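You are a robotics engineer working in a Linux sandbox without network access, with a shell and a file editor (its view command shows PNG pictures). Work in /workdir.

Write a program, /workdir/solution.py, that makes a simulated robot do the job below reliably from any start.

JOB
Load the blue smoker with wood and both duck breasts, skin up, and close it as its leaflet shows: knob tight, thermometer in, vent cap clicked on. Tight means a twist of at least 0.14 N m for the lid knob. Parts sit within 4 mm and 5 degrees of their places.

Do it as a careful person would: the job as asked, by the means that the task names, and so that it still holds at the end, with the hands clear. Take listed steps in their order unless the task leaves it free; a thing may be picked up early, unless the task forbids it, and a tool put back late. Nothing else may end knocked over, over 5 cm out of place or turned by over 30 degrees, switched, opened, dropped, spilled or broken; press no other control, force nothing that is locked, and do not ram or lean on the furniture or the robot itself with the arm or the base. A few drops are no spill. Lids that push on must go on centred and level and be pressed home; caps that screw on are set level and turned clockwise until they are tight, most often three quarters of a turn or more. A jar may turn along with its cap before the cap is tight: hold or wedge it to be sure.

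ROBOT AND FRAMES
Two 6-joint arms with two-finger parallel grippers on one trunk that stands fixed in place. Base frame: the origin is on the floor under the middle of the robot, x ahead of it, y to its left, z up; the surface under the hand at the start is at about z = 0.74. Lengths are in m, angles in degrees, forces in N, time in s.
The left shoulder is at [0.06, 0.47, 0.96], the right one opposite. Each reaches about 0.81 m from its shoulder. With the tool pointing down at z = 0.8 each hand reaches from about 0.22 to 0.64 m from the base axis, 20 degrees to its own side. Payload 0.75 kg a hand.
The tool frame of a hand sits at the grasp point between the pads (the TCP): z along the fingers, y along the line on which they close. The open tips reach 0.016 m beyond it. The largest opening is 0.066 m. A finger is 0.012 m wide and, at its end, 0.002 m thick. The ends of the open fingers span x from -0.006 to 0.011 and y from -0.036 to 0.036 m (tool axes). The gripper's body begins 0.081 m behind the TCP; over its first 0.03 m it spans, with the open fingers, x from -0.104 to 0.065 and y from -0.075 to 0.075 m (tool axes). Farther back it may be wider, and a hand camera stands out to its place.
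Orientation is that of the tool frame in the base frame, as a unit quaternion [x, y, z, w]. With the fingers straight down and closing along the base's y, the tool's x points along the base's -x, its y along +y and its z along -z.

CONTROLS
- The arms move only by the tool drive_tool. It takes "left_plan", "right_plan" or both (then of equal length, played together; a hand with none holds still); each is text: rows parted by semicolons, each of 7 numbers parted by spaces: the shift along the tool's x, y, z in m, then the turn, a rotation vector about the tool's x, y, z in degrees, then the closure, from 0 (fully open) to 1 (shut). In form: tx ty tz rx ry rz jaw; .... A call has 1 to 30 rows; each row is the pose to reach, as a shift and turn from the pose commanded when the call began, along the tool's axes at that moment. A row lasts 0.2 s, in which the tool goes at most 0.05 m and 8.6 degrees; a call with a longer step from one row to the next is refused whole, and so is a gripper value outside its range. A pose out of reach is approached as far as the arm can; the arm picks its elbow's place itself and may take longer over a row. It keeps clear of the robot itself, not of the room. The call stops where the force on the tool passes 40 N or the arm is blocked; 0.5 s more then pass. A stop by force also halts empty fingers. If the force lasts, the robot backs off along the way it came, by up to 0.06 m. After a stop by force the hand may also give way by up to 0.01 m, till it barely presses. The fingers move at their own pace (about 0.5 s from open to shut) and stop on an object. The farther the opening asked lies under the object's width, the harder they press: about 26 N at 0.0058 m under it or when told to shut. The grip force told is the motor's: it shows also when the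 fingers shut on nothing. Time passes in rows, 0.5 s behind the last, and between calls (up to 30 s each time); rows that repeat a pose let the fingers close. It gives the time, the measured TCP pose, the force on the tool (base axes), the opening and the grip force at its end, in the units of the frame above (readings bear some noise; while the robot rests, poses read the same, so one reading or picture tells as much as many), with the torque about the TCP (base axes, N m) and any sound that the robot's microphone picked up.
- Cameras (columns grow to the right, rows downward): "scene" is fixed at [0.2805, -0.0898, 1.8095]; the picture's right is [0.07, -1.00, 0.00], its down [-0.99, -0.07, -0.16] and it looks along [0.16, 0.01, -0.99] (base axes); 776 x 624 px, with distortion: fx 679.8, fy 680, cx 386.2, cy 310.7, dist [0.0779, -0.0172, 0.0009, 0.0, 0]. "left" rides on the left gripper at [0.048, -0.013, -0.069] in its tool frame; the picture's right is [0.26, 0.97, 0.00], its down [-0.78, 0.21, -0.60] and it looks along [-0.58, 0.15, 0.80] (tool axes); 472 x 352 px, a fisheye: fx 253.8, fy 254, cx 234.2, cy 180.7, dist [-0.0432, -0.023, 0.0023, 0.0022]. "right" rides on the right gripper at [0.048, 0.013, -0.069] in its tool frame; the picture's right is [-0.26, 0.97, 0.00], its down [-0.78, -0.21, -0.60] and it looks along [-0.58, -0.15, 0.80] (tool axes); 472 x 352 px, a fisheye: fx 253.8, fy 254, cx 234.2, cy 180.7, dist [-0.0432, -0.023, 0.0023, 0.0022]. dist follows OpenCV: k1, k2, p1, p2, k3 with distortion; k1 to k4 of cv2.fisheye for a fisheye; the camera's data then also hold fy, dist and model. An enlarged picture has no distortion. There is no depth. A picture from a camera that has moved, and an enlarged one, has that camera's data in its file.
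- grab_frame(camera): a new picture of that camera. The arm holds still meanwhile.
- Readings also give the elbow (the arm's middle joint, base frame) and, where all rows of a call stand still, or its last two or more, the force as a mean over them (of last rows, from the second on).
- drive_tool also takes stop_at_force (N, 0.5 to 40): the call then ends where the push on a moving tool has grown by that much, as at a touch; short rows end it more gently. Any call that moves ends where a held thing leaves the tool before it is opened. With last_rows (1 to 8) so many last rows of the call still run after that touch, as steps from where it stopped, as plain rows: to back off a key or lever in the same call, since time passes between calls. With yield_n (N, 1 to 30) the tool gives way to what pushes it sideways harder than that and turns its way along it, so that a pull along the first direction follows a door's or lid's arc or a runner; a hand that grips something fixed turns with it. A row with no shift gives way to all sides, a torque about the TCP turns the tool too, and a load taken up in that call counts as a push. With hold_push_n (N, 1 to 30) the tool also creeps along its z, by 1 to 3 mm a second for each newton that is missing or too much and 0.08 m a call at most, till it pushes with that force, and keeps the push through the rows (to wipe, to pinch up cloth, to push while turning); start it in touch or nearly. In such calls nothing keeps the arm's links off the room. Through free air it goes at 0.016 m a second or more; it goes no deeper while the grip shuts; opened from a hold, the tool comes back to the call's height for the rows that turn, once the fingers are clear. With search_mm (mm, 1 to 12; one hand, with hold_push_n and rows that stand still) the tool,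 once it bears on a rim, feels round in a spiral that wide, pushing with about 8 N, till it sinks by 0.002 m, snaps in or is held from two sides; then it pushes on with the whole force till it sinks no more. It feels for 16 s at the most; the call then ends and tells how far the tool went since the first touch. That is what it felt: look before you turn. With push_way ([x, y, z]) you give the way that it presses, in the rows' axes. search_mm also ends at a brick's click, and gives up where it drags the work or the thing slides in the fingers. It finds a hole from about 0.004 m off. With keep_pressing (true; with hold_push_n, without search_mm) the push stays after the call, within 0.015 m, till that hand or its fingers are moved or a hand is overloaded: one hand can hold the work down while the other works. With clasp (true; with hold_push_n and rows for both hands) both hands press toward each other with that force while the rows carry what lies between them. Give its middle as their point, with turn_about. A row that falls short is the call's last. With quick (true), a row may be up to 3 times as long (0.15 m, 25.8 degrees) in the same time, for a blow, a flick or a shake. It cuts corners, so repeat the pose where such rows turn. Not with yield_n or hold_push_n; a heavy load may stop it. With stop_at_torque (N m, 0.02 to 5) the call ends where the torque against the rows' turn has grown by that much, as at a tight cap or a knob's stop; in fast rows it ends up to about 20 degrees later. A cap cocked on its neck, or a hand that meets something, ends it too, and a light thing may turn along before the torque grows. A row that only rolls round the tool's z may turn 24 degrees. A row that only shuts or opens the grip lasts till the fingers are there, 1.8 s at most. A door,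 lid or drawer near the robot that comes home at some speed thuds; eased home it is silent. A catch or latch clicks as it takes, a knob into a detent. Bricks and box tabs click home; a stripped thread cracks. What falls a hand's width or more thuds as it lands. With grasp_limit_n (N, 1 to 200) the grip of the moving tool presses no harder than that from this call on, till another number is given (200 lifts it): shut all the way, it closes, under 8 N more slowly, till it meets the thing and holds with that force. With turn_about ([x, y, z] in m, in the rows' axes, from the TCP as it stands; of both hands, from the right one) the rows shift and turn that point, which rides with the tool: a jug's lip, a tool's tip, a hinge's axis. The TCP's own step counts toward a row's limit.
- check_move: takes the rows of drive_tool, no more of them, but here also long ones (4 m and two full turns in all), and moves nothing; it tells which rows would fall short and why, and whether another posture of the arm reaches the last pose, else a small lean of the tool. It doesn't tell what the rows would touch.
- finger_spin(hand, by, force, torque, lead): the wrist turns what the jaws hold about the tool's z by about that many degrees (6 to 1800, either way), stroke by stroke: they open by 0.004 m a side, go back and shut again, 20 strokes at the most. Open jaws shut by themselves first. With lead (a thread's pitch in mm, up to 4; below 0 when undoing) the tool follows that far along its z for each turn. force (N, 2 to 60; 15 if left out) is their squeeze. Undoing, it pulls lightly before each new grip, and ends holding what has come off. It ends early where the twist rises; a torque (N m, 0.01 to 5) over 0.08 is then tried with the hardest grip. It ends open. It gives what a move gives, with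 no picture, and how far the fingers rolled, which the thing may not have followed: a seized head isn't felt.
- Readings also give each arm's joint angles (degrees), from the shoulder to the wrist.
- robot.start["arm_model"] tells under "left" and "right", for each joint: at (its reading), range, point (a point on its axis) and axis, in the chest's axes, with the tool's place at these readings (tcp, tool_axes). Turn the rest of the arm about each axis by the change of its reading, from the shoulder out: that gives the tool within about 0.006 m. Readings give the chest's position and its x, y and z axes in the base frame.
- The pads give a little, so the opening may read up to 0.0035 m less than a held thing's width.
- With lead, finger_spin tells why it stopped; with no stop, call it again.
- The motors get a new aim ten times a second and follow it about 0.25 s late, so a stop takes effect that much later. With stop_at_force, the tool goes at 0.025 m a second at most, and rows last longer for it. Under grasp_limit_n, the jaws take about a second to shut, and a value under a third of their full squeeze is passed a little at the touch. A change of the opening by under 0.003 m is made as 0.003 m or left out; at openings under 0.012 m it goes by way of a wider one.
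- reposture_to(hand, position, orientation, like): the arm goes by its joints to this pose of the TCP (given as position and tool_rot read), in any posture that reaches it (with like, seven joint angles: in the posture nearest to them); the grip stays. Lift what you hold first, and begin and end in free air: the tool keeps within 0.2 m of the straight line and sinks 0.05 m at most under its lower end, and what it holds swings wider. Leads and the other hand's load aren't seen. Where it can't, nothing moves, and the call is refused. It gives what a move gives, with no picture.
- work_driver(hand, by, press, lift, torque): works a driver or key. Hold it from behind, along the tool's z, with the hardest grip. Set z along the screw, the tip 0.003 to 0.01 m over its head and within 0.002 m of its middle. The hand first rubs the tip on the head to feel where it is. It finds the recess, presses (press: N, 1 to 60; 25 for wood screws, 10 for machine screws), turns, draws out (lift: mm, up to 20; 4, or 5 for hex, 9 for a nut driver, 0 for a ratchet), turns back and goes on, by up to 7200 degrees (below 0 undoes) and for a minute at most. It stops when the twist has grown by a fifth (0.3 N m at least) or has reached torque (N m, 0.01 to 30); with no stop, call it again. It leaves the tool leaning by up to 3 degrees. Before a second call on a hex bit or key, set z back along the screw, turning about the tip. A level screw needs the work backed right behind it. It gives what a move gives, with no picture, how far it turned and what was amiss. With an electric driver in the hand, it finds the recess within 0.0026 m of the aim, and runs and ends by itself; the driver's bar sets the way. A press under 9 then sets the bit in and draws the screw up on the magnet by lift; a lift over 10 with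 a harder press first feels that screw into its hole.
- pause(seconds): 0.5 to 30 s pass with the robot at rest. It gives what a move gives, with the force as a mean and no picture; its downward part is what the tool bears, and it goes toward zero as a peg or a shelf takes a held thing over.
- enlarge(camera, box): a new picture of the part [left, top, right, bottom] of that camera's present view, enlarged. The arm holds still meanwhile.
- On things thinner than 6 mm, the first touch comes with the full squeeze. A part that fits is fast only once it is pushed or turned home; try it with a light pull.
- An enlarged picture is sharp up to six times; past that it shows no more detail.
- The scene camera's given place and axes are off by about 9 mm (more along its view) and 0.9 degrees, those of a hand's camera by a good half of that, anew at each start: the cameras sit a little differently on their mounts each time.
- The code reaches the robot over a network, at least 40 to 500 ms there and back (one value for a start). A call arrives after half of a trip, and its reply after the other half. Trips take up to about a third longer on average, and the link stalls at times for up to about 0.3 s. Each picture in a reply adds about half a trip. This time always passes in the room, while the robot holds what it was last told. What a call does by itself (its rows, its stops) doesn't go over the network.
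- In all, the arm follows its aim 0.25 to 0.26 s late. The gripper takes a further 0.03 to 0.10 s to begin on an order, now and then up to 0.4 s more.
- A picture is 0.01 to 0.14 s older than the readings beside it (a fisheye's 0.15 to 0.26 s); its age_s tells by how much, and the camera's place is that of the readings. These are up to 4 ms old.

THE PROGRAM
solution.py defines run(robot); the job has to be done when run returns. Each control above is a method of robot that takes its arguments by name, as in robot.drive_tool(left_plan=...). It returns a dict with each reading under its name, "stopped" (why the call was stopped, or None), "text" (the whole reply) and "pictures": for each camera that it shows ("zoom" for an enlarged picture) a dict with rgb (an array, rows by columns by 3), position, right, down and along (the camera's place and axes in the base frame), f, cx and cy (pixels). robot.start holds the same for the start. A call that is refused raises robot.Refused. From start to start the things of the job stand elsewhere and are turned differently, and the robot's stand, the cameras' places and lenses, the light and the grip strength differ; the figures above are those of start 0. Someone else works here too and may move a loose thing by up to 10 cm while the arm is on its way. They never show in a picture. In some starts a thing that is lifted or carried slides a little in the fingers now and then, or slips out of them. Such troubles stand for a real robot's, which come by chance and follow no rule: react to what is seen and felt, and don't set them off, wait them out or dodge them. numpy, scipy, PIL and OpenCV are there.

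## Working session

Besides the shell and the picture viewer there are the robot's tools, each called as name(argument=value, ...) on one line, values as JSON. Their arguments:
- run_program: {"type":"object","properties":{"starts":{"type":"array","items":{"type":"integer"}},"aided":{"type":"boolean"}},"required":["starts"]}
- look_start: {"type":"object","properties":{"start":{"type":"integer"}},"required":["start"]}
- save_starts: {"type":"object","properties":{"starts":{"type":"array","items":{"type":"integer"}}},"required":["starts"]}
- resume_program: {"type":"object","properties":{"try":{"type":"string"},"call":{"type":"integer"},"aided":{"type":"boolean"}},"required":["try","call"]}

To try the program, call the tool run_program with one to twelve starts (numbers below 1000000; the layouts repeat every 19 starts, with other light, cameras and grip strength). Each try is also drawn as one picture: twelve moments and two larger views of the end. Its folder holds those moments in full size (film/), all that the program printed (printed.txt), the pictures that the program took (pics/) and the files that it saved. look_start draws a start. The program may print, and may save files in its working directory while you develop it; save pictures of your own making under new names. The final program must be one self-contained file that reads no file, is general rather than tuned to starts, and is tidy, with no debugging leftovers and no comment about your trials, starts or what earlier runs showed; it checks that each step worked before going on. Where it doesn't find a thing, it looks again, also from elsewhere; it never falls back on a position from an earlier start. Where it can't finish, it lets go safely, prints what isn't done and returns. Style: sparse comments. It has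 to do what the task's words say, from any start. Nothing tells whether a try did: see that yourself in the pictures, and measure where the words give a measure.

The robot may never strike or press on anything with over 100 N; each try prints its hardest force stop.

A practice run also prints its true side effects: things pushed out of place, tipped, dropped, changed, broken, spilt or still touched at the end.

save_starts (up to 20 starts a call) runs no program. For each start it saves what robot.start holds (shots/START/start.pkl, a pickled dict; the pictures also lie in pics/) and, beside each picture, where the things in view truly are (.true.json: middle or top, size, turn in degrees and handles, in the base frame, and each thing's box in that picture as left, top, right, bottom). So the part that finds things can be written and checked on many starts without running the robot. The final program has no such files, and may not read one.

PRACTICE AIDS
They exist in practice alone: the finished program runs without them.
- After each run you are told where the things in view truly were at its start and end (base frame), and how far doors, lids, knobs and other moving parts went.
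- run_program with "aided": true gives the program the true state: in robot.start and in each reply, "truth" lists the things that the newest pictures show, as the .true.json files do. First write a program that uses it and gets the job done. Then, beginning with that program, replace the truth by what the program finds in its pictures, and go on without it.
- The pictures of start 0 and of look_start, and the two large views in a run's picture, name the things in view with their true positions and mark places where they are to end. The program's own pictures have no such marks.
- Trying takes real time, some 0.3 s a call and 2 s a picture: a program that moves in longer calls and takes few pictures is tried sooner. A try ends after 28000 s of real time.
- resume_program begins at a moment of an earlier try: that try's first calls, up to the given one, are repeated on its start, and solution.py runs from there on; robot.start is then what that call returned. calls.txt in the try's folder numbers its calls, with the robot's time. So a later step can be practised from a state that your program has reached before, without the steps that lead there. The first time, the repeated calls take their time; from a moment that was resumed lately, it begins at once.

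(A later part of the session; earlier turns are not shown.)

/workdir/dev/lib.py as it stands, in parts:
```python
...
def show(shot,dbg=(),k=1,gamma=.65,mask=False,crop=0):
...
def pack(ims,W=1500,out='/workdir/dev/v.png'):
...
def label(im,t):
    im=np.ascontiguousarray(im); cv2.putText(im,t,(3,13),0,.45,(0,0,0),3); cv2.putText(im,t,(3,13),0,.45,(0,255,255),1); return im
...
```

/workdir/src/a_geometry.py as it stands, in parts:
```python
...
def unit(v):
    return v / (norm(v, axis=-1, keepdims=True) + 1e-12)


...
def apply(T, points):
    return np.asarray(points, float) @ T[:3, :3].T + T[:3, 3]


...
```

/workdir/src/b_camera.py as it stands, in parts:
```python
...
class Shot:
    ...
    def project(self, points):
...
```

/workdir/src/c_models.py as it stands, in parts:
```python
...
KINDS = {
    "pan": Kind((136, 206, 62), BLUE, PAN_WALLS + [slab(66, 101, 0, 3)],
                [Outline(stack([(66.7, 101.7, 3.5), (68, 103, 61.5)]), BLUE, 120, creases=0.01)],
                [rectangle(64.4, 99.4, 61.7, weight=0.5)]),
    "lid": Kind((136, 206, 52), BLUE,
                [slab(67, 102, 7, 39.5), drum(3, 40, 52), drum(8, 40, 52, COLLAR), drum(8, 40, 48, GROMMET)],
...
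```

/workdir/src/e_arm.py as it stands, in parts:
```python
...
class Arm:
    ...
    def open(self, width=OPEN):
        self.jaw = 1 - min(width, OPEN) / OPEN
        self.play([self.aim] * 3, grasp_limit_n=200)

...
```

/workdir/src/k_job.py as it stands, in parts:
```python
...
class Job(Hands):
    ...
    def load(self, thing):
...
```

```bash
cd /workdir && cat src/k_job.py dev/main_a.py dev/devpre.py dev/lib.py dev/sv.py dev/dry.py dev/build.sh; python3 dev/lay.py | head -50
```

```text
# ---------------------------------------------------------------- the job

# Each part's bearer, its place there and whether it may be turned half round or any way.
PLACES = {"block 1": ("pan", 0, 56, 3.3), "block 2": ("pan", 0, 0, 3.3), "block 3": ("pan", 0, -56, 3.3),
          "guard": ("pan", 0, 0, 3.3), "grid": ("pan", 0, 0, 46.5),
          "duck 1": ("pan", 0, 46.6, 49.5), "duck 2": ("pan", 0, -46.6, 49.5), "lid": ("pan", 0, 0, 55),
          "knob": ("lid", 0, 0, 40), "cap": ("lid", 0, COLLAR, 40), "thermometer": ("lid", 0, GROMMET, 8)}
TURNS = {"block": (0, 180), "guard": (0, 180), "grid": (0, 180), "duck": (0,), "lid": (0,), "thermometer": (0,),
         "knob": range(0, 360, 45), "cap": range(0, 360, 45)}


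class Job(Hands):
    def places(self, thing):
        bearer, x, y, z = PLACES[thing.name]
        return self.things[bearer], [flat(x, y, yaw, z) for yaw in TURNS[thing.sort]]

    def choose_bench(self):
        """Picks a place for the pan that both hands reach from above, and the lane that leads there."""
        pan = self.things["pan"].place()
        board, grid = (apply(thing.place(), thing.kind.wire)[:, 1] for thing in map(self.things.get, ("board", "grid")))
        x, start = pan[:2, 3]
        y = min(np.clip(grid.max() + 86, 0, 25), board.min() - 84)
        if y - 45 < start < y + 7 and start > -130:
            y = start
        self.bench = flat(305, y, -90)
        self.lane = (Body([box((x - 112, x + 112), (min(y - 80, start), max(y + 76, start)), (TABLE, TABLE + 62)),
                           box((182, x + 1), (y - 80, y + 76), (TABLE, TABLE + 62))]), np.eye(4))

    def delivery(self, thing, spot, layout):
        """What it will cost to bring a thing, or what it bears, from a spot into the smoker."""
        cost, smoker = 0, [(PLATFORM, np.eye(4)), (KINDS["pan"], self.bench)]
        for part in self.things.values():
            if part.name in PLACES and part.rides(thing):
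                bearer, goals = self.places(part)
                base = raised(self.bench, 55 * (bearer.sort == "lid"))
                plan = plan_move(self.arms, part.sort, spot @ inv(thing.place()) @ part.place(),
                                 [base @ goal for goal in goals[:3]], layout + smoker, smoker)
                cost += plan[0] if plan else np.inf
        return cost

    def spots(self, thing, layout, rather_not=()):
        """Free spots on the table near the robot with what they cost, the best first."""
        here, found = thing.place(), []
        yaws = {"guard": (0, -90, 90, 180), "stand": (-90,), "grid": (-90, 90)}.get(thing.sort, (yaw_of(here),))
        for x, y, yaw in itertools.product(range(215, 440, 15), range(-500, 460, 15), yaws):
            spot = flat(x, y, yaw)
            outline = apply(spot, thing.kind.wire)
            cost = norm((spot - here)[:2, 3]) / 100 + abs(wrap(yaw - yaw_of(here))) / 90
            if outline[:, 0].min() > 200 and self.is_bare(outline):
                gap = min(body.gap_to(apply(inv(T), outline), 40) for body, T in layout)
                if gap > 12:
                    cost += sum(3 * (body.gap_to(apply(inv(T), outline), 40) < 22) for body, T in rather_not)
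                    found.append((cost + ((40 - gap) / 14) ** 2, spot))
        return [(cost, spot) for cost, spot in sorted(found, key=lambda item: item[0])]

    def plan_aside(self, thing, keep_free, movable=(), reserve=False):
        """The best plan to set a thing aside so that it can be fetched later, or None."""
        layout, best, limit = self.layout(thing, *movable), None, 40
        loose = [(other.kind, other.place()) for other in movable
                 if clearance(other.kind, other.place(), keep_free) > 12]
        for cost, spot in self.spots(thing, layout + keep_free, loose):
            if cost >= limit:
                break
            if clearance(thing.kind, spot, layout + keep_free) < 12:
                continue
            plan = plan_move(self.arms, thing.sort, None if reserve else thing.place(), [spot], layout, layout,
                             limit - cost)
            if plan:
                cost += plan[0] + self.delivery(thing, spot, layout)
                if cost < limit:
                    best, limit = plan, cost - 1.5
        return best

    def clear_lane(self):
        """Takes the next thing out of the pan's way; tells whether there was one."""
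        guard, grid = self.things["guard"], self.things["grid"]
        small = [thing for thing in self.known() if thing.sort in ("stand", "block", "knob") and not thing.parent]
        in_lane = [thing for thing in small + [grid, guard] if not thing.parent
                   and clearance(thing.kind, thing.place(), [self.lane]) < (3 if thing is grid else 10)]
        keep_free = [self.lane]
        if guard in in_lane:
            plan = self.plan_aside(guard, keep_free, small, True)
            if plan:
                keep_free.append((guard.kind, plan[3]))
        for thing in small + in_lane:
            if thing in in_lane or clearance(thing.kind, thing.place(), keep_free) < 10:
                plan = self.plan_aside(thing, keep_free[:1] if thing is guard else keep_free)
                if thing is guard and thing.place()[0, 3] > 500 and (not plan or plan[0] > 9):
                    self.drag(thing, BAR_ENDS, nudge(thing.place(), np.r_[-130, np.zeros(5)]))
                elif plan:
                    self.set_aside(thing, plan)
                else:
                    raise Trouble(f"there is no room for the {thing.sort}")
                return True
        return False

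    def fetch_pan(self):
        """Does the next step of sliding the pan, which is too heavy to lift, to where the hands can load it."""
        pan = self.things["pan"]
        self.choose_bench()
        (x, y), goal = pan.place()[:2, 3], self.bench
        if x < goal[0, 3] + 20 and abs(y - goal[1, 3]) < 25:
            return False
        if not self.clear_lane():
            if abs(y - goal[1, 3]) > (7 if x > 450 else 20):
                self.drag(pan, LONG_WALLS, flat(x, goal[1, 3], -90))
            else:
                self.drag(pan, SHORT_WALLS, goal)
        return True

    def plan_part(self, thing):
        bearer, goals = self.places(thing)
        layout = self.layout(thing)
        plan = plan_move(self.arms, thing.sort, thing.place(), [bearer.place() @ goal for goal in goals], layout, layout)
        if not plan:
            raise Trouble(f"no hand can bring the {thing.sort}")
        return plan[1], plan[2], bearer, inv(bearer.place()) @ plan[3]

    def load(self, thing):
        arm, hold, bearer, goal = self.plan_part(thing)
        self.grasp(arm, thing, hold, 5 if thing.sort == "duck" else 200)
        aim = self.hover(arm, hold, bearer, goal, (78 if bearer.sort == "pan" else 66) - goal[2, 3])
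        gap = {"grid": 20, "lid": 12, "knob": 16, "cap": 16, "thermometer": 44}.get(thing.sort, 7)
        for offset in ((0, 0), (1.5, 1.5), (-1.5, -1.5), (1.5, -1.5), (-1.5, 1.5)):
            rest = self.lower(arm, lambda height: nudge(aim(height), np.r_[offset, np.zeros(4)]), gap)
            self.check_load(arm, hold, bearer); audit(self, thing, bearer); trace("REST", rest)  # DEV
            if rest < 3 or bearer.sort == "lid":
                break
            arm.go(aim(gap + 3), 8)
            self.check_load(arm, hold, bearer)
        if bearer.sort == "lid":
            return arm, hold, aim
        self.let_go(arm, hold.release, bearer, goal[2, 3])
        thing.done = True
        self.withdraw(arm, thing)

def run(robot):
    robot=Spy(robot); j=_JOB[0]=Job(robot)
    for n,T in ON_STAND.items(): j.things[n].attach(j.things['stand'],T,[1,1,.3,.5,.5,2])
    bad=0
    while bad<3:
        try:
            j.survey()
            if not any(t.done for t in j.known()) and j.fetch_pan(): continue
            n=[n for n in PLACES if not j.things[n].done][0]; save_state(j,'before '+n)
            if j.load(j.things[n]): save_state(j,'end'); break
        except Trouble as e:
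            print('!!!',str(e)[:150]); trace('!!!',e); bad+=1
            if any(a.held for a in j.arms): break
import pickle, time, os
np.set_printoptions(precision=1, suppress=True, linewidth=200)
DBG = []; _N = [0]; _TRUTH = []; _T0 = time.time()
NAMES={'smoker pan':'pan','cherry wood block':'block','drip guard':'guard','wire smoker grid':'grid','cured duck breast':'duck','smoker lid':'lid','lid thermometer':'thermometer','lid knob':'knob','vent cap':'cap','thermometer stand':'stand','narrow meat board':'board'}
_CALLS = [0]; _JOB = [None]
def trace(*a):
    with open('trace.txt', 'a') as f: print(_CALLS[0], *a, file=f)
def brief(r):
    t = r['text'].split('\n'); i = [k for k, l in enumerate(t) if l.startswith('chest axes')]
    return ' | '.join(l for l in (t[i[0] + 1:] if i else t) if not l.startswith(('truth', 'stops so far')))[:400]
def mark(shot):
    _N[0] += 1; shot.n = _N[0]; return _N[0]
def keep(shot):
    if shot is None: return
    pickle.dump(dict(lens=shot.lens, T=shot.T, free=np.packbits(shot.free), dbg=[(u, w) for s, u, w in DBG if s is shot], truth=list(_TRUTH), state={t.name: (t.sort, t.place(), t.parent and t.parent.name) for t in _JOB[0].things.values()}, arms=[(a.q, a.width, a.place()) for a in _JOB[0].arms]), open('shot%03d.pkl' % shot.n, 'wb')); DBG.clear()
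def tpose(t): return flat(t['centre'][0]*1000, t['centre'][1]*1000, t['yaw'], t['foot_top_z'][0]*1000)
def true_of(thing):
    c = [t for t in _TRUTH if NAMES.get(t['name']) == thing.sort]
    return min(c, key=lambda t: norm(np.array(t['centre'][:2]) * 1000 - thing.place()[:2, 3])) if c else None
def audit(world, thing, other):
    mid = lambda t: apply(t.place(), [0, 0, t.kind.size[2] / 2])
    a = true_of(thing); b = true_of(other) if isinstance(other, Thing) else None
    if not a: return
    e = mid(thing) - np.array(a['centre']) * 1000; dy = yaw_of(thing.place()) - a['yaw']; rel = ''
    if b:
        e = e - (mid(other) - np.array(b['centre']) * 1000); dy -= yaw_of(other.place()) - b['yaw']
        rel = 'true rel %s yaw %.1f' % (rz(-b['yaw']) @ (np.array(a['centre']) - b['centre']) * 1000 + [0, 0, (other.kind.size[2] - thing.kind.size[2]) / 2], wrap(a['yaw'] - b['yaw']))
    trace('  AUDIT', thing.name, 'vs', other.name if b else 'world', 'err', e, 'yaw %.1f' % wrap(dy, 180), 'tilt est %.1f true' % tilt_of(thing.place()), a['tilt'], rel)
class Spy:
    def __init__(s, robot): s.robot = robot; s.start = robot.start; s.Refused = robot.Refused; _TRUTH[:] = robot.start.get('truth', [])
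    def __getattr__(s, name):
        def call(**k):
            r = getattr(s.robot, name)(**k); _CALLS[0] += 1
            if 'truth' in r and r.get('pictures'): _TRUTH[:] = r['truth']
            return r
        return call
def seed_truth(job, truth, noise=0):
    count = {}
    for t in truth:
        sort = NAMES.get(t['name'])
        if not sort: continue
        count[sort] = count.get(sort, 0) + 1
        name = f'{sort} {count[sort]}' if sort in ('block', 'duck') else sort
        th = job.things[name]; th.attach(None, tpose(t), [1.5, 1.5, .3, .1, .1, 1.5])
    if not job.things['board'].found:
        a, b = (job.things[f'duck {k}'].place() for k in (1, 2)); m = (a + b)[:3, 3] / 2; d = (a - b)[:2, 3] * np.sign(b[1, 3] - a[1, 3])
        th = job.things['board']; th.attach(None, flat(m[0], m[1], np.degrees(np.arctan2(d[1], d[0]))), [1.5, 1.5, .3, .1, .1, 1.5])
    for n in ('cap', 'thermometer'):
        th = job.things[n]; th.rest(job.things['stand'], th.place()[2, 3] - TABLE, .7, 1)
def save_state(job, tag):
    d = dict(calls=_CALLS[0], belief=job.belief.__dict__, things=[(t.name, {k: v for k, v in t.__dict__.items() if k not in ('belief', 'kind', 'parent')}, t.parent and t.parent.name) for t in job.things.values()],
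             arms=[{k: (v and v.name if k == 'held' else v) for k, v in a.__dict__.items() if k not in ('robot', 'belief', 'reply')} for a in job.arms],
             job={k: v for k, v in job.__dict__.items() if isinstance(v, (np.ndarray, float, int, str))}, lens=job.overview.lens)
    pickle.dump(d, open('state%03d.pkl' % _CALLS[0], 'wb')); trace('STATE', tag)
def load_state(cls, robot, run, call):
    import glob
    d = pickle.load(open(glob.glob('/workdir/runs/%s*/state%03d.pkl' % (run, call))[0], 'rb'))
    robot.start = dict(robot.start, pictures={'scene': d['lens']}); job = cls(robot); job.belief.__dict__.update(d['belief']); job.__dict__.update(d['job']); _CALLS[0] = d['calls']
    for n, v, _ in d['things']: job.things[n].__dict__.update(v)
    every = job.things | {a.name: a for a in job.arms}
    for n, _, p in d['things']: job.things[n].parent = every.get(p)
    for a, v in zip(job.arms, d['arms']): a.__dict__.update(v); a.held = every.get(a.held); a.reply = robot.start
    return job
import glob,pickle,sys,json
DBG=[]
for _f in sorted(glob.glob('/workdir/src/[a-y]_*.py')): exec(compile(open(_f).read(),_f,'exec'))
np.set_printoptions(precision=2,suppress=True,linewidth=170)
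NAMES={'smoker pan':'pan','cherry wood block':'block','drip guard':'guard','wire smoker grid':'grid','cured duck breast':'duck','smoker lid':'lid','lid thermometer':'thermometer','lid knob':'knob','vent cap':'cap','thermometer stand':'stand','narrow meat board':'board'}
def tpose(t): return flat(t['centre'][0]*1000,t['centre'][1]*1000,t['yaw'],t['foot_top_z'][0]*1000)
def readT(r,h): return pose(np.array(r[h+'_position'])*1000,Rotation.from_quat(r[h+'_tool_rot']).as_matrix())
def readq(r,h):
    side=1 if h=='left' else -1
    q=np.array(r[h+'_joint angles'])[[0,1,3,4,5,6]]*[-side,1,1,-side,1,-side]
    J=jacobian(side,q)/.04; e=between(fk(side,q),readT(r,h))/.04
    return q+np.linalg.solve(J.T@J+np.eye(6)/.035**2,J.T@e)
def show(shot,dbg=(),k=1,gamma=.65,mask=False,crop=0):
    im=(255*(shot.lens['rgb'][:,:,::-1]/255)**gamma).astype('u1')
    if mask: im[shot.free==0]=im[shot.free==0]//2+np.array([60,0,60],'u1')
    im=cv2.resize(im,None,fx=k,fy=k,interpolation=cv2.INTER_CUBIC if k>1 else cv2.INTER_AREA); U=[]
    for s,u,w in dbg:
        if s is not shot: continue
        U.append(u)
        for x,a in zip(u,w): cv2.circle(im,(int((x[0]+.5)*k*8-4),int((x[1]+.5)*k*8-4)),8,(0,255,0) if a>.3 else (0,0,255),-1,cv2.LINE_AA,3)
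    if crop and U:
        U=np.vstack(U)*k; lo=np.maximum(0,U.min(0)-crop).astype(int); hi=(U.max(0)+crop).astype(int); im=im[lo[1]:hi[1],lo[0]:hi[0]]
    return im
def pack(ims,W=1500,out='/workdir/dev/v.png'):
    rows=[];cur=[]
    for i in ims:
        if cur and sum(x.shape[1]+4 for x in cur)+i.shape[1]>W: rows.append(cur);cur=[]
        cur.append(i)
    rows.append(cur); o=[]
    for r in rows:
        H=max(x.shape[0] for x in r); o.append(np.hstack([np.pad(x,((0,H+4-x.shape[0]),(0,4),(0,0))) for x in r]))
    W=max(m.shape[1] for m in o); cv2.imwrite(out,np.vstack([np.pad(m,((0,0),(0,W-m.shape[1]),(0,0))) for m in o]))
def label(im,t):
    im=np.ascontiguousarray(im); cv2.putText(im,t,(3,13),0,.45,(0,0,0),3); cv2.putText(im,t,(3,13),0,.45,(0,255,255),1); return im
exec(open('/workdir/dev/devpre.py').read())
VERB=[0]
def trace(*a):
    if VERB[0]: print(*a)
def keep(shot): pass
World.focus=None
class R: pass
def start_world(st,cls=None):
    r=R(); r.start=pickle.load(open(f'/workdir/shots/{st}/start.pkl','rb')); return (cls or World)(r)
# sv.py RUN k n1 n2 ... : overlay of the fits of shots
from lib import *
def load(run,n):
    d=pickle.load(open(glob.glob(f'/workdir/runs/{run}*/shot{n:03d}.pkl')[0],'rb')); s=Shot(d['lens']); s.T=d['T']; s.free=np.unpackbits(d['free'])[:s.free.size].reshape(s.free.shape); s.d=d; return s
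if __name__=='__main__':
    ims=[]
    for a in sys.argv[3:]:
        n,*b=a.split(':'); s=load(sys.argv[1],int(n)); k=float(sys.argv[2])
        im=show(s,[(s,u,w) for u,w in s.d['dbg']],k)
        if b: l,t,r,bt=[int(int(v)*k) for v in b[0].split(',')]; im=im[t:bt,l:r]
        ims.append(label(im,n))
    pack(ims)
# planner dry run on the 19 layouts
from lib import *
from lay import truth
class Dry(Job):
    def is_bare(s,o): return o[:,1].max()<s.edge-10 and not ((o[:,0]>405)&(o[:,1]<s.py-375)).any() and o[:,1].min()>s.ymin
    def set_aside(s,t,plan):
        c,arm,hold,goal=plan; s.out.append(f"{t.name}>{arm.name[0]}{hold.note[:3]}({goal[0,3]:.0f},{goal[1,3]:.0f},{yaw_of(goal):.0f})c{c:.0f}"); t.attach(None,goal,[1]*6)
    def drag(s,t,ch,goal):
        p=plan_drag(s.arms,t,ch,goal,s.layout(t))
        if not p: raise Trouble('drag '+t.name)
        arm,hold,end=p; s.out.append(f"drag {t.name} {arm.name[0]}{hold.note[:3]}({end[0,3]:.0f},{end[1,3]:.0f})"); t.attach(None,end,[1]*6)
    def load(s,t):
        arm,hold,b,goal=s.plan_part(t); s.out.append(f"{t.name[:2]}:{arm.name[0]}{hold.note[1:3]}{ik(arm.side,t.place()@hold.T)[2]:.0f}/{ik(arm.side,b.place()@goal@hold.T)[2]:.0f}"); t.attach(b,goal,[1]*6)
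for st in (map(int,sys.argv[1:]) if sys.argv[1:] else range(19)):
    r=R(); r.start=pickle.load(open(f'/workdir/shots/{st}/start.pkl','rb')); j=Dry(r); seed_truth(j,truth(st)); j.out=[]; t0=time.time()
    j.edge=j.things['lid'].place()[1,3]+85; j.py=j.things['pan'].place()[1,3]; j.ymin=-300 if st==6 else -600
    try:
        for _ in range(16):
            if not j.fetch_pan(): break
        for n in PLACES: j.load(j.things[n])
    except Trouble as e: j.out.append('!!! '+str(e))
    print(st,'%.0fs'%(time.time()-t0),' '.join(j.out).replace(', ',','))
#!/bin/bash
# build.sh [dev main]  -> solution.py ; without argument the final file
cd /workdir
if [ -n "$1" ]; then cat src/[a-y]_*.py dev/devpre.py dev/$1 > solution.py; else cat src/[a-z]_*.py | grep -v '# DEV$' > solution.py; fi
python3 -c "import ast;ast.parse(open('/workdir/solution.py').read())" && wc -l solution.py
0 pan(594,-33,-82) blk(305,-28,-79) blk(445,-310,103) blk(440,-250,71) grd(597,-188,-90) grid(600,-352,-81) duck(428,173,-94) duck(424,29,-90) lid(596,158,-86) th(384,-121,-70) knob(378,-308,99) cap(397,-159,110) z 0.74
1 pan(591,65,-91) blk(470,-51,79) blk(352,-181,134) blk(369,-258,-73) grd(602,-86,-89) grid(544,-238,-87) duck(424,248,-104) duck(395,107,-100) lid(589,232,-89) th(398,-60,-85) knob(295,-261,142) cap(402,-100,95) z 0.74
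2 pan(603,77,-92) blk(347,-1,99) blk(378,-324,-120) blk(277,-161,34) grd(570,-80,-86) grid(528,-241,-82) duck(432,269,-92) duck(431,125,-88) lid(600,255,90) th(406,-68,-60) knob(298,-283,64) cap(427,-103,120) z 0.74
3 pan(587,66,-88) blk(383,-210,-95) blk(330,-76,-69) blk(439,-209,155) grd(583,-99,-91) grid(599,-250,-88) duck(394,267,-85) duck(412,125,-81) lid(591,262,-96) th(441,-72,-107) knob(294,-327,175) cap(429,-110,73) z 0.74
4 pan(610,64,-88) blk(331,-5,-20) blk(519,-69,-132) blk(594,-58,55) grd(305,-191,-16) grid(571,-202,-94) duck(425,245,-89) duck(433,102,-85) lid(597,242,-92) th(431,-53,-85) knob(424,-285,83) cap(434,-93,95) z 0.74
5 pan(599,115,-82) blk(339,116,110) blk(426,-236,125) blk(318,31,-24) grd(612,-48,-90) grid(592,-200,-91) duck(431,302,-92) duck(431,158,-88) lid(587,299,-87) th(421,24,-77) knob(325,-191,115) cap(430,-14,103) z 0.74
6 pan(589,183,-97) blk(375,-54,80) blk(431,106,125) blk(367,-139,-65) grd(608,16,-98) grid(606,-142,-87) duck(416,374,-93) duck(414,230,-89) lid(592,356,-87) th(426,38,-129) knob(344,-227,-109) cap(400,7,51) z 0.74
7 pan(596,69,-81) blk(358,-97,112) blk(451,-285,-169) blk(365,-152,63) grd(604,-93,-94) grid(599,-249,-85) duck(410,262,-93) duck(406,118,-89) lid(597,245,-90) th(426,-21,-90) knob(298,-74,-139) cap(425,-61,90) z 0.74
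8 pan(586,-45,-91) blk(399,-71,2) blk(344,-223,157) blk(325,-124,43) grd(593,-188,-90) grid(592,-342,-84) duck(416,175,-93) duck(414,31,-89) lid(596,120,-89) th(449,-158,-97) knob(337,-286,-13) cap(444,-198,83) z 0.74
9 pan(587,174,-95) blk(433,-103,140) blk(326,55,137) blk(339,-156,-48) grd(582,-1,-90) grid(589,-149,-91) duck(401,362,-106) duck(367,222,-102) lid(605,365,-92) th(431,82,-86) knob(287,-75,-60) cap(434,43,94) z 0.74
10 pan(593,182,-91) blk(465,-1,74) blk(325,206,-179) blk(452,-198,-40) grd(599,24,-93) grid(620,-139,-95) duck(438,340,-93) duck(435,196,-89) lid(603,366,-92) th(389,66,-104) knob(373,-228,-172) cap(379,27,76) z 0.74
11 pan(596,59,-92) blk(312,49,-174) blk(280,0,-4) blk(350,-242,172) grd(576,-100,-99) grid(549,-265,-90) duck(419,246,-95) duck(411,102,-91) lid(595,245,-77) th(427,-14,-92) knob(296,-327,75) cap(426,-54,88) z 0.74
12 pan(605,167,-89) blk(369,-54,169) blk(405,-194,-90) blk(340,-269,113) grd(604,16,-91) grid(615,-156,-95) duck(382,371,-84) duck(403,228,-80) lid(594,330,-84) th(457,40,-93) knob(275,119,153) cap(455,0,87) z 0.74
13 pan(604,157,-88) blk(426,-151,155) blk(356,-145,-119) blk(290,-219,53) grd(589,12,-91) grid(618,-152,-90) duck(383,341,-92) duck(382,197,-88) lid(594,328,-98) th(406,74,-60) knob(352,-46,-124) cap(426,39,120) z 0.74
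14 pan(603,168,-93) blk(355,-147,88) blk(433,-37,-65) blk(329,-257,-77) grd(585,6,-95) grid(570,-152,-86) duck(399,337,-106) duck(365,197,-102) lid(587,355,-92) th(390,77,-61) knob(276,-31,84) cap(409,42,119) z 0.74
15 pan(599,66,-82) blk(312,-303,30) blk(396,-91,-89) blk(353,-224,93) grd(615,-94,-89) grid(607,-253,-90) duck(376,236,-83) duck(398,94,-79) lid(597,255,-89) th(466,-65,-107) knob(368,-162,-32) cap(455,-104,73) z 0.74
16 pan(606,178,-85) blk(413,-64,129) blk(328,-35,4) blk(327,-93,99) grd(600,13,-90) grid(570,-133,-92) duck(369,344,-85) duck(387,201,-81) lid(597,347,-92) th(418,40,-98) knob(289,28,68) cap(413,0,82) z 0.74
17 pan(608,77,-90) blk(365,-125,10) blk(309,-303,-113) blk(444,-170,41) grd(611,-98,-81) grid(616,-251,91) duck(358,196,-93) duck(356,52,-89) lid(593,253,-99) th(439,-46,-99) knob(380,-258,130) cap(433,-86,81) z 0.74
18 pan(587,-32,-92) blk(336,23,103) blk(419,-367,-87) blk(431,-259,137) grd(597,-188,-90) grid(587,-348,-81) duck(431,152,-92) duck(431,8,-88) lid(590,167,-85) th(403,-147,-126) knob(305,-259,-52) cap(379,-179,54) z 0.74
('cherry wood block', (0.032, 0.028, 0.017), (0.74, 0.757), ())
('cured duck breast', (0.112, 0.05, 0.026), (0.748, 0.774), ())
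('drip guard', (0.112, 0.188, 0.037), (0.74, 0.777), ())
('lid knob', (0.036, 0.036, 0.028), (0.74, 0.768), ())
('lid thermometer', (0.036, 0.036, 0.053), (0.746, 0.799), ())
('narrow meat board', (0.28, 0.066, 0.008), (0.74, 0.748), ())
('smoked duck chunk', (0.032, 0.024, 0.026), (0.75, 0.774), ())
('smoker lid', (0.136, 0.206, 0.052), (0.74, 0.792), ())
('smoker pan', (0.136, 0.206, 0.062), (0.74, 0.802), ())
('thermometer stand', (0.08, 0.044, 0.04), (0.74, 0.78), ())
('vent cap', (0.024, 0.024, 0.017), (0.78, 0.797), ())
('wire smoker grid', (0.127, 0.197, 0.03), (0.74, 0.77), ())
```

View /workdir/start0/pics/000_scene.png

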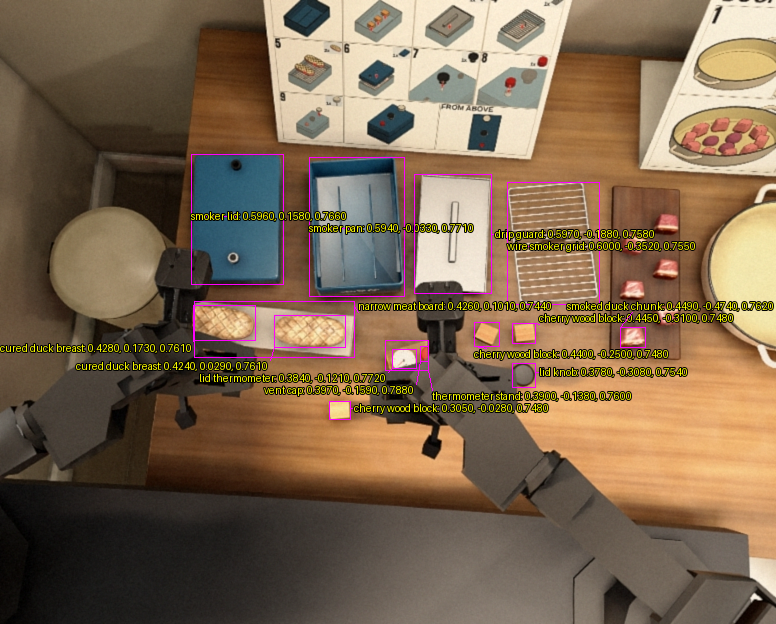

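```bash
cd /workdir/runs/017_start3 && ls | head -20; grep -nE "GRASP|FIND|AUDIT|lowered|REST|!!!|grasp miss" trace.txt | cut -c1-220 | head -80; cat printed.txt | head
```

```text
calls.txt
film
film.png
moves.pkl
pics
printed.txt
shot001.pkl
shot002.pkl
shot003.pkl
shot004.pkl
shot005.pkl
shot006.pkl
shot007.pkl
shot008.pkl
shot009.pkl
shot010.pkl
shot011.pkl
shot012.pkl
shot013.pkl
shot014.pkl
4:3 FIND lid [(0.63, array([594., 282.])), (0.25, array([500., 248.])), (0.23, array([560.,  78.])), (0.22, array([558., 372.]))]
7:4 FIND pan [(0.59, array([582.,  86.])), (0.27, array([542.,  14.])), (0.21, array([506., 168.])), (0.2, array([566., -82.]))]
10:5 FIND stand [(0.57, array([430., -82.])), (0.14, array([ 450., -104.])), (0.08, array([404., 132.])), (0.08, array([466., -82.]))]
13:6 FIND guard [(0.78, array([580., -88.])), (0.37, array([ 544., -194.])), (0.36, array([ 626., -190.])), (0.32, array([412., 270.]))]
16:7 FIND grid [(0.68, array([ 598., -248.])), (0.39, array([380., 300.])), (0.38, array([ 524., -226.])), (0.37, array([370., 114.]))]
22:8 FIND board [(0.66, array([396., 198.])), (0.38, array([416.,  74.])), (0.37, array([376., 328.])), (0.34, array([402., 158.]))]
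25:9 FIND duck 1 [(0.69, array([386., 272.])), (0.67, array([402., 128.])), (0.51, array([386., 240.])), (0.49, array([400., 166.]))]
28:10 FIND duck 2 [(0.67, array([402., 128.])), (0.49, array([392., 158.])), (0.46, array([420.,  98.])), (0.41, array([ 526., -428.]))]
31:11 FIND knob [(0.79, array([ 294., -330.])), (0.21, array([ 450., -376.])), (0.18, array([ 528., -376.])), (0.18, array([ 380., -206.]))]
34:12 FIND block 1 [(0.69, array([ 438., -208.])), (0.68, array([326., -76.])), (0.63, array([ 382., -212.])), (0.37, array([ 496., -440.]))]
39:13 FIND block 2 [(0.68, array([326., -76.])), (0.63, array([ 382., -212.])), (0.36, array([ 496., -440.])), (0.33, array([ 454., -384.]))]
44:14 FIND block 3 [(0.63, array([ 382., -212.])), (0.36, array([ 496., -440.])), (0.33, array([ 454., -384.])), (0.31, array([ 570., -438.]))]
49:15 GRASP stand right (180, 0, 0, 8) [431.5 -88.4 740. ]
92:29   AUDIT stand vs world err [ 4.1  1.9 -0. ] yaw 0.7 tilt est 0.0 true 0 
93:29   grasp miss [-1.5 -0.9 -1.5 -0.3  0.4  0. ]
111:36   AUDIT stand vs world err [-0.6 -0.6 -0.1] yaw 1.2 tilt est 0.6 true 0 
119:38   AUDIT stand vs world err [-0.6 -0.3 -0.2] yaw 1.4 tilt est 0.3 true 1 
128:42   lowered to 3.8 miss [ 0.1  0.7 -0.9 -0.1 -0.1  0.1]
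131:43   lowered to 0.7 miss [-0.1  0.6 -0.2 -0.1 -0.1  0.1]
134:44   lowered to -2.5 miss [-0.5  0.1 -2.8 -0.2  0.   0.3]
144:47   AUDIT stand vs world err [-0.5 -0.2 -0. ] yaw 1.7 tilt est 0.0 true 0 
163:51 GRASP block 2 left (270, 15, 0, 8) [330.1 -71.1 740. ]
201:64   AUDIT block 2 vs world err [-0.2  3.8  0.5] yaw 89.2 tilt est 0.0 true 0 
202:64   grasp miss [ 0.4 -1.8  2.3  0.1  0.1  0.1]
204:65 !!! the fingers closed to 26 mm on the block
223:70 FIND block 2 [(0.34, array([ 498., -436.])), (0.31, array([ 456., -380.])), (0.31, array([ 446., -366.])), (0.29, array([ 648., -434.]))]
228:71 GRASP guard right (90, 30, 0, 10) [583.1 -93.  740. ]
263:84   AUDIT guard vs world err [0.3 6.7 0.4] yaw 0.8 tilt est 0.1 true 0 
264:84   grasp miss [-0.8  1.   1.9 -0.4  0.7 -0.1]
281:92   AUDIT guard vs world err [ 4.4  0.3 -3.8] yaw 1.3 tilt est 1.2 true 1 
286:94   lowered to 3.8 miss [ 0.   0.4 -0.1  0.1 -0.2  0.1]
289:95   lowered to 0.7 miss [ 0.3  0.1 -0.3  0.1 -0.3 -0. ]
292:96   lowered to -2.5 miss [ 0.   0.9 -0.7 -0.   0.   0. ]
299:99   AUDIT guard vs world err [4.1 0.8 0.4] yaw 1.3 tilt est 0.0 true 0 
318:103 GRASP pan left (90, 40, -3, 8) [583.5  71.8 740. ]
341:111 !!! the pan is not where it was
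359:115 FIND pan [(0.59, array([588.,  78.])), (0.19, array([510., 166.])), (0.19, array([640., 230.])), (0.16, array([596., 160.]))]
362:116 GRASP pan left (90, 40, -3, 8) [583.4  72.6 740. ]
385:124 !!! the pan is not where it was
!!! the fingers closed to 26 mm on the block
!!! the pan is not where it was
!!! the pan is not where it was
```

```bash
cd /workdir/runs/013_start0 && grep -E "grasp_limit_n" trace.txt | sed -E 's/dev \[[^]]*\]//; s/F \[[^]]*\]//' | cut -c1-200 | head -40; cat ../017_start3/calls.txt | head -5; python3 -c "
import json
d=json.load(open('/workdir/shots/3/pics/000_scene.true.json'))
for t in (d if isinstance(d,list) else d['things']): print(t)
" | cut -c1-400
```

```text
9 play right 3   w 60.1 {'grasp_limit_n': 200} 
18 play right 5   w 43.4 {'grasp_limit_n': 200} 
29 play right 3   w 53.3 {'grasp_limit_n': 200} 
35 play right 3   w 48.4 {'grasp_limit_n': 200} 
49 play right 5   w 29.5 {'grasp_limit_n': 200} 
60 play right 3   w 40.3 {'grasp_limit_n': 200} 
66 play right 3   w 31.6 {'grasp_limit_n': 200} 
83 play right 5   w 11.5 {'grasp_limit_n': 200} 
96 play right 3   w 21.4 {'grasp_limit_n': 200} 
102 play right 3   w 18.6 {'grasp_limit_n': 200} 
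119 play right 5   w 2.8 {'grasp_limit_n': 200} 
122 play right 3   w 20.1 {'grasp_limit_n': 200} 
129 play right 3   w 16.1 {'grasp_limit_n': 200} 
142 play right 5   w 2.8 {'grasp_limit_n': 200} 
146 play right 3   w 17.0 {'grasp_limit_n': 200} 
153 play right 3   w 17.0 {'grasp_limit_n': 200} 
162 play right 5   w 2.8 {'grasp_limit_n': 200} 
165 play right 3   w 17.0 {'grasp_limit_n': 200} 
172 play right 3   w 48.0 {'grasp_limit_n': 200} 
185 play right 5   w 29.5 {'grasp_limit_n': 200} 
195 play right 3   w 40.0 {'grasp_limit_n': 200} 
201 play right 3   w 43.4 {'grasp_limit_n': 200} 
210 play right 5   w 25.7 {'grasp_limit_n': 200} 
223 play right 3   w 36.6 {'grasp_limit_n': 200} 
229 play right 3   w 47.4 {'grasp_limit_n': 200} 
242 play right 5   w 29.8 {'grasp_limit_n': 200} 
254 play right 3   w 40.6 {'grasp_limit_n': 200} 
260 play right 3   w 31.6 {'grasp_limit_n': 200} 
269 play right 5   w 11.5 {'grasp_limit_n': 200} 
278 play right 3   w 21.4 {'grasp_limit_n': 200} 
284 play right 3   w 21.4 {'grasp_limit_n': 200} 
300 play right 5   w 2.2 {'grasp_limit_n': 200} 
1 1.6 s reposture_to
2 3.4 s reposture_to
3 3.5 s grab_frame
4 4.6 s enlarge
5 5.7 s enlarge
{'name': 'smoker pan', 'centre': [0.587, 0.066, 0.771], 'size': [0.136, 0.206, 0.062], 'yaw': -88.0, 'tilt': 0, 'foot_top_z': [0.74, 0.802], 'box': [169, 223, 334, 394]}
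{'name': 'cherry wood block', 'centre': [0.383, -0.21, 0.748], 'size': [0.032, 0.028, 0.017], 'yaw': -95.0, 'tilt': 0, 'foot_top_z': [0.74, 0.757], 'box': [483, 264, 511, 292]}
{'name': 'cherry wood block', 'centre': [0.33, -0.076, 0.748], 'size': [0.032, 0.028, 0.017], 'yaw': -69.0, 'tilt': 0, 'foot_top_z': [0.74, 0.757]}
{'name': 'cherry wood block', 'centre': [0.439, -0.209, 0.748], 'size': [0.032, 0.028, 0.017], 'yaw': 155.0, 'tilt': 0, 'foot_top_z': [0.74, 0.757], 'box': [464, 249, 480, 265]}
{'name': 'drip guard', 'centre': [0.583, -0.099, 0.758], 'size': [0.112, 0.188, 0.037], 'yaw': -91.0, 'tilt': 0, 'foot_top_z': [0.74, 0.777], 'box': [274, 172, 418, 305]}
{'name': 'wire smoker grid', 'centre': [0.599, -0.25, 0.755], 'size': [0.127, 0.197, 0.03], 'yaw': -88.0, 'tilt': 0, 'foot_top_z': [0.74, 0.77], 'box': [337, 113, 456, 237]}
{'name': 'cured duck breast', 'centre': [0.394, 0.267, 0.761], 'size': [0.112, 0.05, 0.026], 'yaw': -85.0, 'tilt': 0, 'foot_top_z': [0.748, 0.774], 'box': [210, 476, 282, 558]}
{'name': 'cured duck breast', 'centre': [0.412, 0.125, 0.761], 'size': [0.112, 0.05, 0.026], 'yaw': -81.0, 'tilt': 0, 'foot_top_z': [0.748, 0.774], 'box': [286, 389, 349, 464]}
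{'name': 'smoker lid', 'centre': [0.591, 0.262, 0.766], 'size': [0.136, 0.206, 0.052], 'yaw': -96.0, 'tilt': 0, 'foot_top_z': [0.74, 0.792], 'box': [59, 318, 238, 502]}
{'name': 'lid thermometer', 'centre': [0.441, -0.072, 0.772], 'size': [0.036, 0.036, 0.053], 'yaw': -107.0, 'tilt': 0, 'foot_top_z': [0.746, 0.799], 'box': [391, 290, 417, 318]}
{'name': 'lid knob', 'centre': [0.294, -0.327, 0.754], 'size': [0.036, 0.036, 0.028], 'yaw': 175.0, 'tilt': 0, 'foot_top_z': [0.74, 0.768], 'box': [584, 248, 611, 273]}
{'name': 'vent cap', 'centre': [0.429, -0.11, 0.788], 'size': [0.024, 0.024, 0.017], 'yaw': 73.0, 'tilt': 0, 'foot_top_z': [0.78, 0.797], 'box': [420, 282, 438, 303]}
{'name': 'thermometer stand', 'centre': [0.436, -0.089, 0.76], 'size': [0.08, 0.044, 0.04], 'yaw': -107.0, 'tilt': 0, 'foot_top_z': [0.74, 0.78], 'box': [382, 276, 447, 337]}
{'name': 'smoked duck chunk', 'centre': [0.449, -0.374, 0.762], 'size': [0.032, 0.024, 0.026], 'yaw': 99.0, 'tilt': 90, 'foot_top_z': [0.75, 0.774], 'box': [532, 185, 541, 189]}
{'name': 'smoked duck chunk', 'centre': [0.523, -0.374, 0.762], 'size': [0.032, 0.024, 0.026], 'yaw': 90.0, 'tilt': 90, 'foot_top_z': [0.75, 0.774]}
{'name': 'narrow meat board', 'centre': [0.403, 0.196, 0.744], 'size': [0.28, 0.066, 0.008], 'yaw': -83.0, 'tilt': 0, 'foot_top_z': [0.74, 0.748], 'box': [193, 375, 368, 579]}
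```

```bash
cd /workdir && sed -n 163,204p runs/017_start3/trace.txt | cut -c1-210; grep -n "look" runs/013_start0/trace.txt | sed -n 1,200p | awk '{print $1,$3,$4}' | tr '\n' ';' | cut -c1-2500
```

```text
51 GRASP block 2 left (270, 15, 0, 8) [330.1 -71.1 740. ]
52 jump left [329.6 -69.7 915. ] q [-62.9  44.5  50.1  -1.9  70.5   7.2] miss [ 0.  -0.  -0.1 -0.  -0.   0.4] 
53 play left 3 dev [-0.   0.5  0.5  0.   0.1 -0. ] F [-12.3  22.8  -3.8] w 47.9 {'grasp_limit_n': 200} 
54 look left #24 at [331.1 -71.2 916.2] q [-62.8  44.7  49.7  -2.   70.3   7.5]
54   fit left ok 1.0 104 [-5.9  2.1 -0.1  0.   0.2  0. ] sd [4.  4.  4.  0.4 0.4 0.4]
54   fit pan ok 0.63 162 [-20.1   6.3 -24.3  -2.4   3.4   4. ] sd [23.5 25.3 25.7  3.5  3.2  2.8]
54   fit pan BAD 0.49 37 [ 0.2 -0.3  0.2  0.   0.   0. ] sd [2.3 1.8 2.5 0.5 0.5 0.4]
54   fit guard ok 0.85 102 [-2.1  2.   0.3  0.2 -0.4 -0.1] sd [2.6 1.8 2.5 0.5 0.5 0.4]
54   fit stand ok 0.78 60 [ 3.3 -1.8 -2.2 -0.1 -0.2  0.1] sd [2.1 1.8 3.  0.5 0.5 0.6]
55 play left 10 dev [-0.1  0.5 -0.3  0.2  0.5  0.1] F [ 0.5 -1.9  4.8] w 47.9 {} 
55   miss [ 0.3 -0.1  0.3  0.1 -0.   0.1] q [ 0.   0.1 -0.2  0.1  0.2 -0.1] way [0 0 0 1 1 1]
56 look left #25 at [328.7 -69.  816.2] q [-62.4  50.4  59.9  -4.6  54.    4.1]
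56   fit left ok 0.98 103 [ 0.1 -0.  -0.2  0.1  0.  -0. ] sd [0.2 0.3 0.4 0.3 0.2 0.2]
56   fit block 3 BAD 0.36 27 [ 0.5  0.2  4.7 -0.4  0.1 -0. ] sd [1.7 2.4 2.3 0.8 0.7 1. ]
56   fit block 1 BAD 0.23 18 [ 0.1  0.4  1.6 -0.2  0.   0. ] sd [2.  2.5 2.2 0.8 0.7 1. ]
56   fit block 2 ok 0.5 39 [ 1.3 -3.7  0.9  0.4  0.2 -0.1] sd [1.4 1.8 2.  0.8 0.7 1.2]
57 play left 5 dev [ 0.1  0.2  1.1  0.2 -0.   0. ] F [-9.5 19.8  4.5] w 47.9 {} 
57   miss [-0.2 -1.2  1.1 -0.4 -0.3 -0.3] q [-0.1 -0.2  0.3 -0.1 -0.6  0.3] way [1 0 1 1 1 0]
58 look left #26 at [328.8 -71.5 784. ] q [-62.5  54.3  58.8  -4.8  51.1   4.6]
58   fit left ok 0.98 103 [ 0.  -0.  -0.1  0.   0.  -0. ] sd [0.2 0.2 0.3 0.2 0.2 0.2]
58   fit block 3 BAD 0.36 27 [-0.4  0.6  3.8 -0.4 -0.  -0. ] sd [1.5 2.1 2.1 0.7 0.7 1. ]
58   fit block 1 BAD 0.21 16 [-0.1 -0.1  0.4 -0.1  0.  -0. ] sd [1.8 2.1 2.1 0.7 0.7 1. ]
58   fit block 2 ok 0.47 35 [ 0.7 -0.2  1.4  0.2  0.2 -0.2] sd [0.9 1.  1.8 0.7 0.7 1.1]
59 play left 6 dev [-0.1  0.4  0.8  0.1  0.1  0.1] F [-9.5 19.   4.6] w 47.9 {} 
59   miss [ 0.2 -0.8  0.1 -0.  -0.  -0.1] q [-0.   0.1 -0.3 -0.   0.1  0.1] way [0 0 1 1 1 0]
60 play left 5 dev [-0.1  0.2  0.6 -0.1  0.1  0.2] F [-11.1  20.3   5. ] w 47.9 {} 
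60   miss [ 0.7 -1.6  3.2 -0.4  0.   0.1] q [ 0.1 -0.2 -0.2 -0.3  0.   0.1] way [0 0 1 1 1 1]
61 play left 4 dev [-0.1  0.1  0.3 -0.2 -0.  -0.1] F [-9.9 18.2  6.3] w 47.9 {} 
61   miss [ 0.6 -1.5  3.2 -0.3 -0.   0.1] q [ 0.  -0.1 -0.3 -0.1  0.2 -0.1] way [0 0 1 0 0 0]
62 play left 3 dev [-0.1 -0.2  0.2 -0.1 -0.1 -0.2] F [-9.  15.7  8.8] w 48.2 {} 
62   miss [ 0.6 -1.5  3.2 -0.4 -0.2  0.1] q [-0.  -0.2 -0.1  0.1 -0.1 -0.2] way [0 0 1 0 0 0]
63 play left 3 dev [-0.1 -0.4  0.  -0.1 -0.1 -0.3] F [-9.  16.4  9.7] w 48.2 {} 
63   miss [ 0.6 -1.5  3.2 -0.4 -0.1  0.1] q [-0.  -0.2 -0.1 -0.  -0.  -0.1] way [0 0 1 0 0 0]
64 look left #27 at [329.9 -72.3 764.2] q [-62.3  56.9  57.2  -5.   50.6   4.6]
64   fit left ok 0.95 100 [ 0.  -0.1 -0.1  0.   0.  -0. ] sd [0.2 0.2 0.3 0.2 0.2 0.2]
64   fit block 3 BAD 0.3 21 [-0.3  0.4  3.  -0.3 -0.1 -0. ] sd [1.4 2.1 1.9 0.7 0.7 1. ]
64   fit block 1 BAD 0.11 8 [-0.  -0.2  0.1 -0.  -0.  -0. ] sd [1.8 2.1 1.9 0.7 0.7 1. ]
64   fit block 2 ok 0.47 34 [ 0.3  0.2  1.2  0.1  0.2 -0.1] sd [0.7 0.9 1.5 0.7 0.7 1. ]
64   AUDIT block 2 vs world err [-0.2  3.8  0.5] yaw 89.2 tilt est 0.0 true 0 
64   grasp miss [ 0.4 -1.8  2.3  0.1  0.1  0.1]
65 play left 5 dev [-0.8 -0.4 -0.  -0.6  0.1 -0.3] F [-1.6 -6.4 12.8] w 25.6 {'grasp_limit_n': 200} 
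65 !!! the fingers closed to 26 mm on the block
14:10 right #5;22:12 right #6;30:14 right #7;40:17 right #8;51:20 right #9;58:22 right #10;80:31 right #11;93:36 right #12;100:38 right #13;105:40 right #14;122:48 right #15;130:51 right #16;134:53 right #17;153:62 right #18;163:67 right #19;170:69 right #20;177:71 right #21;201:82 right #22;210:85 right #23;220:90 right #24;228:92 right #25;244:98 right #26;257:103 right #27;263:105 right #28;269:107 right #29;293:118 right #30;307:124 right #31;320:130 right #33;326:132 right #34;331:134 right #35;346:141 right #36;360:148 right #37;372:154 right #39;379:156 right #40;386:158 right #41;395:161 right #42;410:167 right #43;423:173 right #45;430:175 right #46;435:177 right #47;450:184 right #48;458:187 right #49;464:190 right #50;473:192 right #51;488:197 right #52;500:202 right #53;507:204 right #54;515:206 right #55;525:209 right #56;535:212 right #57;544:215 right #58;552:217 right #59;572:225 right #60;585:230 right #61;592:232 right #62;600:234 right #63;617:241 right #64;626:244 right #65;633:247 right #66;654:256 right #67;666:261 right #68;673:263 right #69;681:265 right #70;691:268 right #71;701:271 right #72;709:274 right #73;726:280 right #74;738:285 right #75;744:287 right #76;749:289 right #77;770:299 right #78;778:302 right #79;785:306 right #80;
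```

```bash
cd /workdir/dev && python3 sv.py 017 1.55 24 25 26 27
```

```text
(no output)
```

View /workdir/dev/v.png

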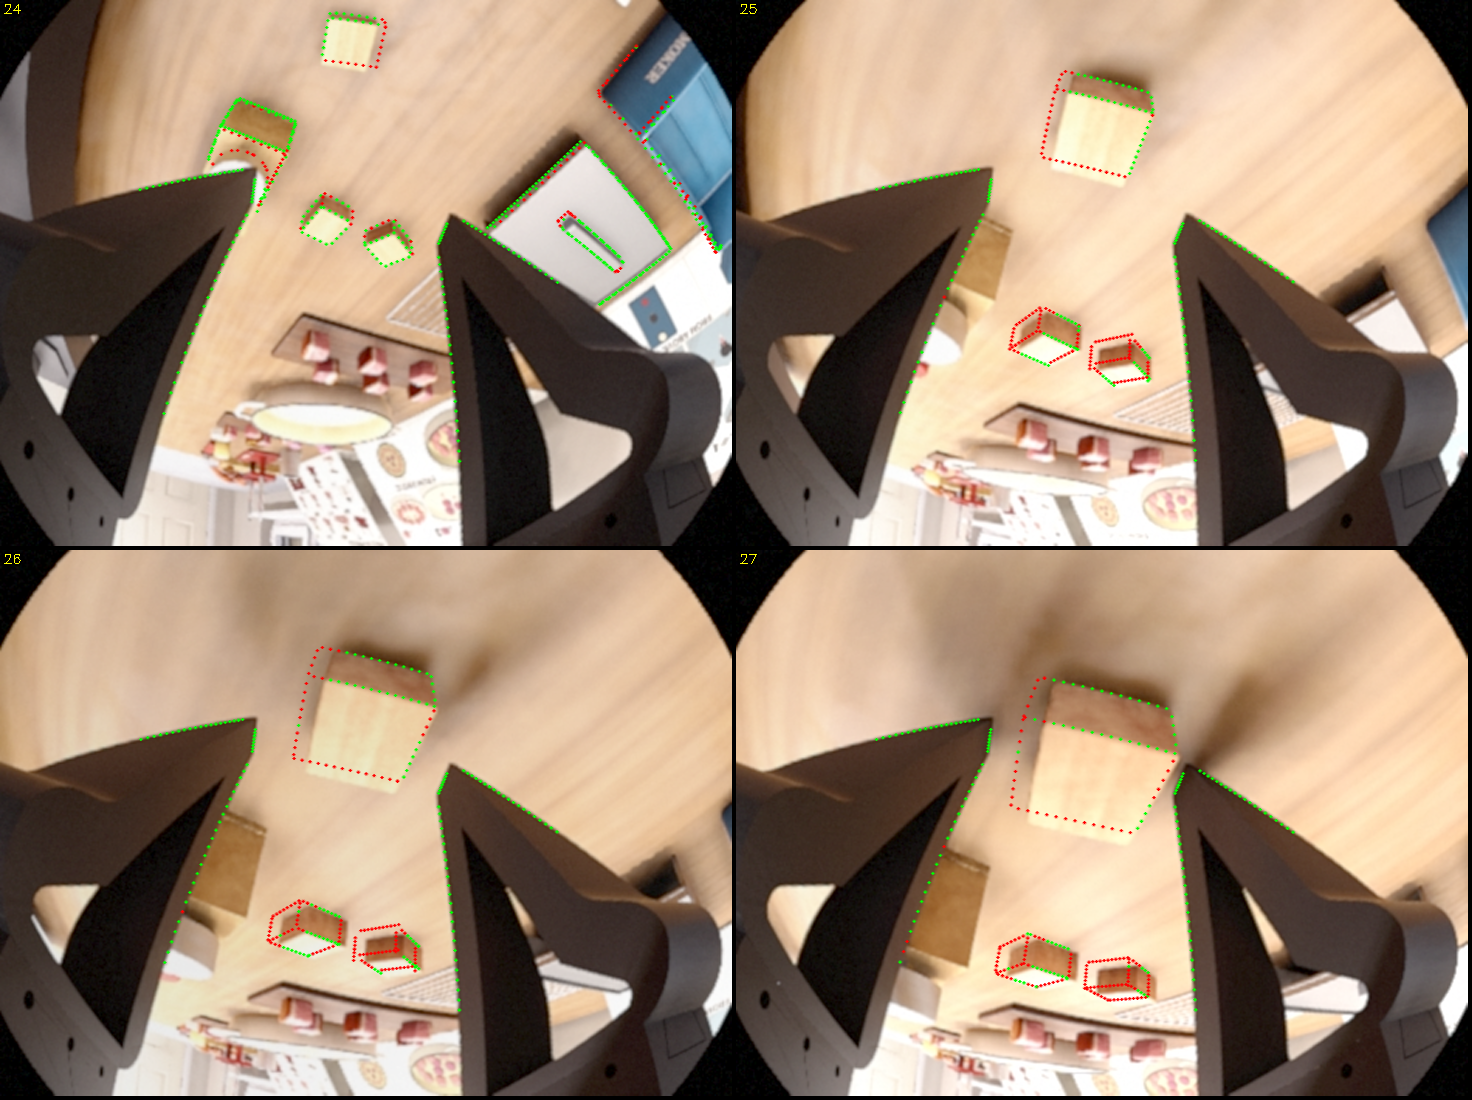

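```bash
cd /workdir/dev && cat > t6.py <<'E'
from sv import *
ims=[]
for run,n in (('013',17),('013',16),('013',50),('013',59),('013',67),('017',11),('017',12),('017',13)):
    s=load(run,n); st=s.d['state']; 
    b=min([v for k,v in st.items() if v[0]=='block'],key=lambda v:norm(np.cross(unit(v[1][:3,3]-s.T[:3,3]),s.T[:3,2])) if not s.fisheye else norm(v[1][:3,3]-s.T[:3,3]))
    u=s.project(apply(b[1],KINDS['block'].wire)); lo=np.maximum(0,u.min(0)-12).astype(int); hi=(u.max(0)+12).astype(int)
    k=340/(hi-lo).max(); im=show(s,[(s,u,w) for u,w in s.d['dbg']],k,gamma=1)[int(lo[1]*k):int(hi[1]*k),int(lo[0]*k):int(hi[0]*k)]
    ims.append(label(im,run+'/%d'%n))
pack(ims)
E
python3 t6.py
```

```text
Traceback (most recent call last):
  File "/workdir/dev/t6.py", line 5, in <module>
    b=min([v for k,v in st.items() if v[0]=='block'],key=lambda v:norm(np.cross(unit(v[1][:3,3]-s.T[:3,3]),s.T[:3,2])) if not s.fisheye else norm(v[1][:3,3]-s.T[:3,3]))
                        ^^^^^^^^
AttributeError: 'NoneType' object has no attribute 'items'
```

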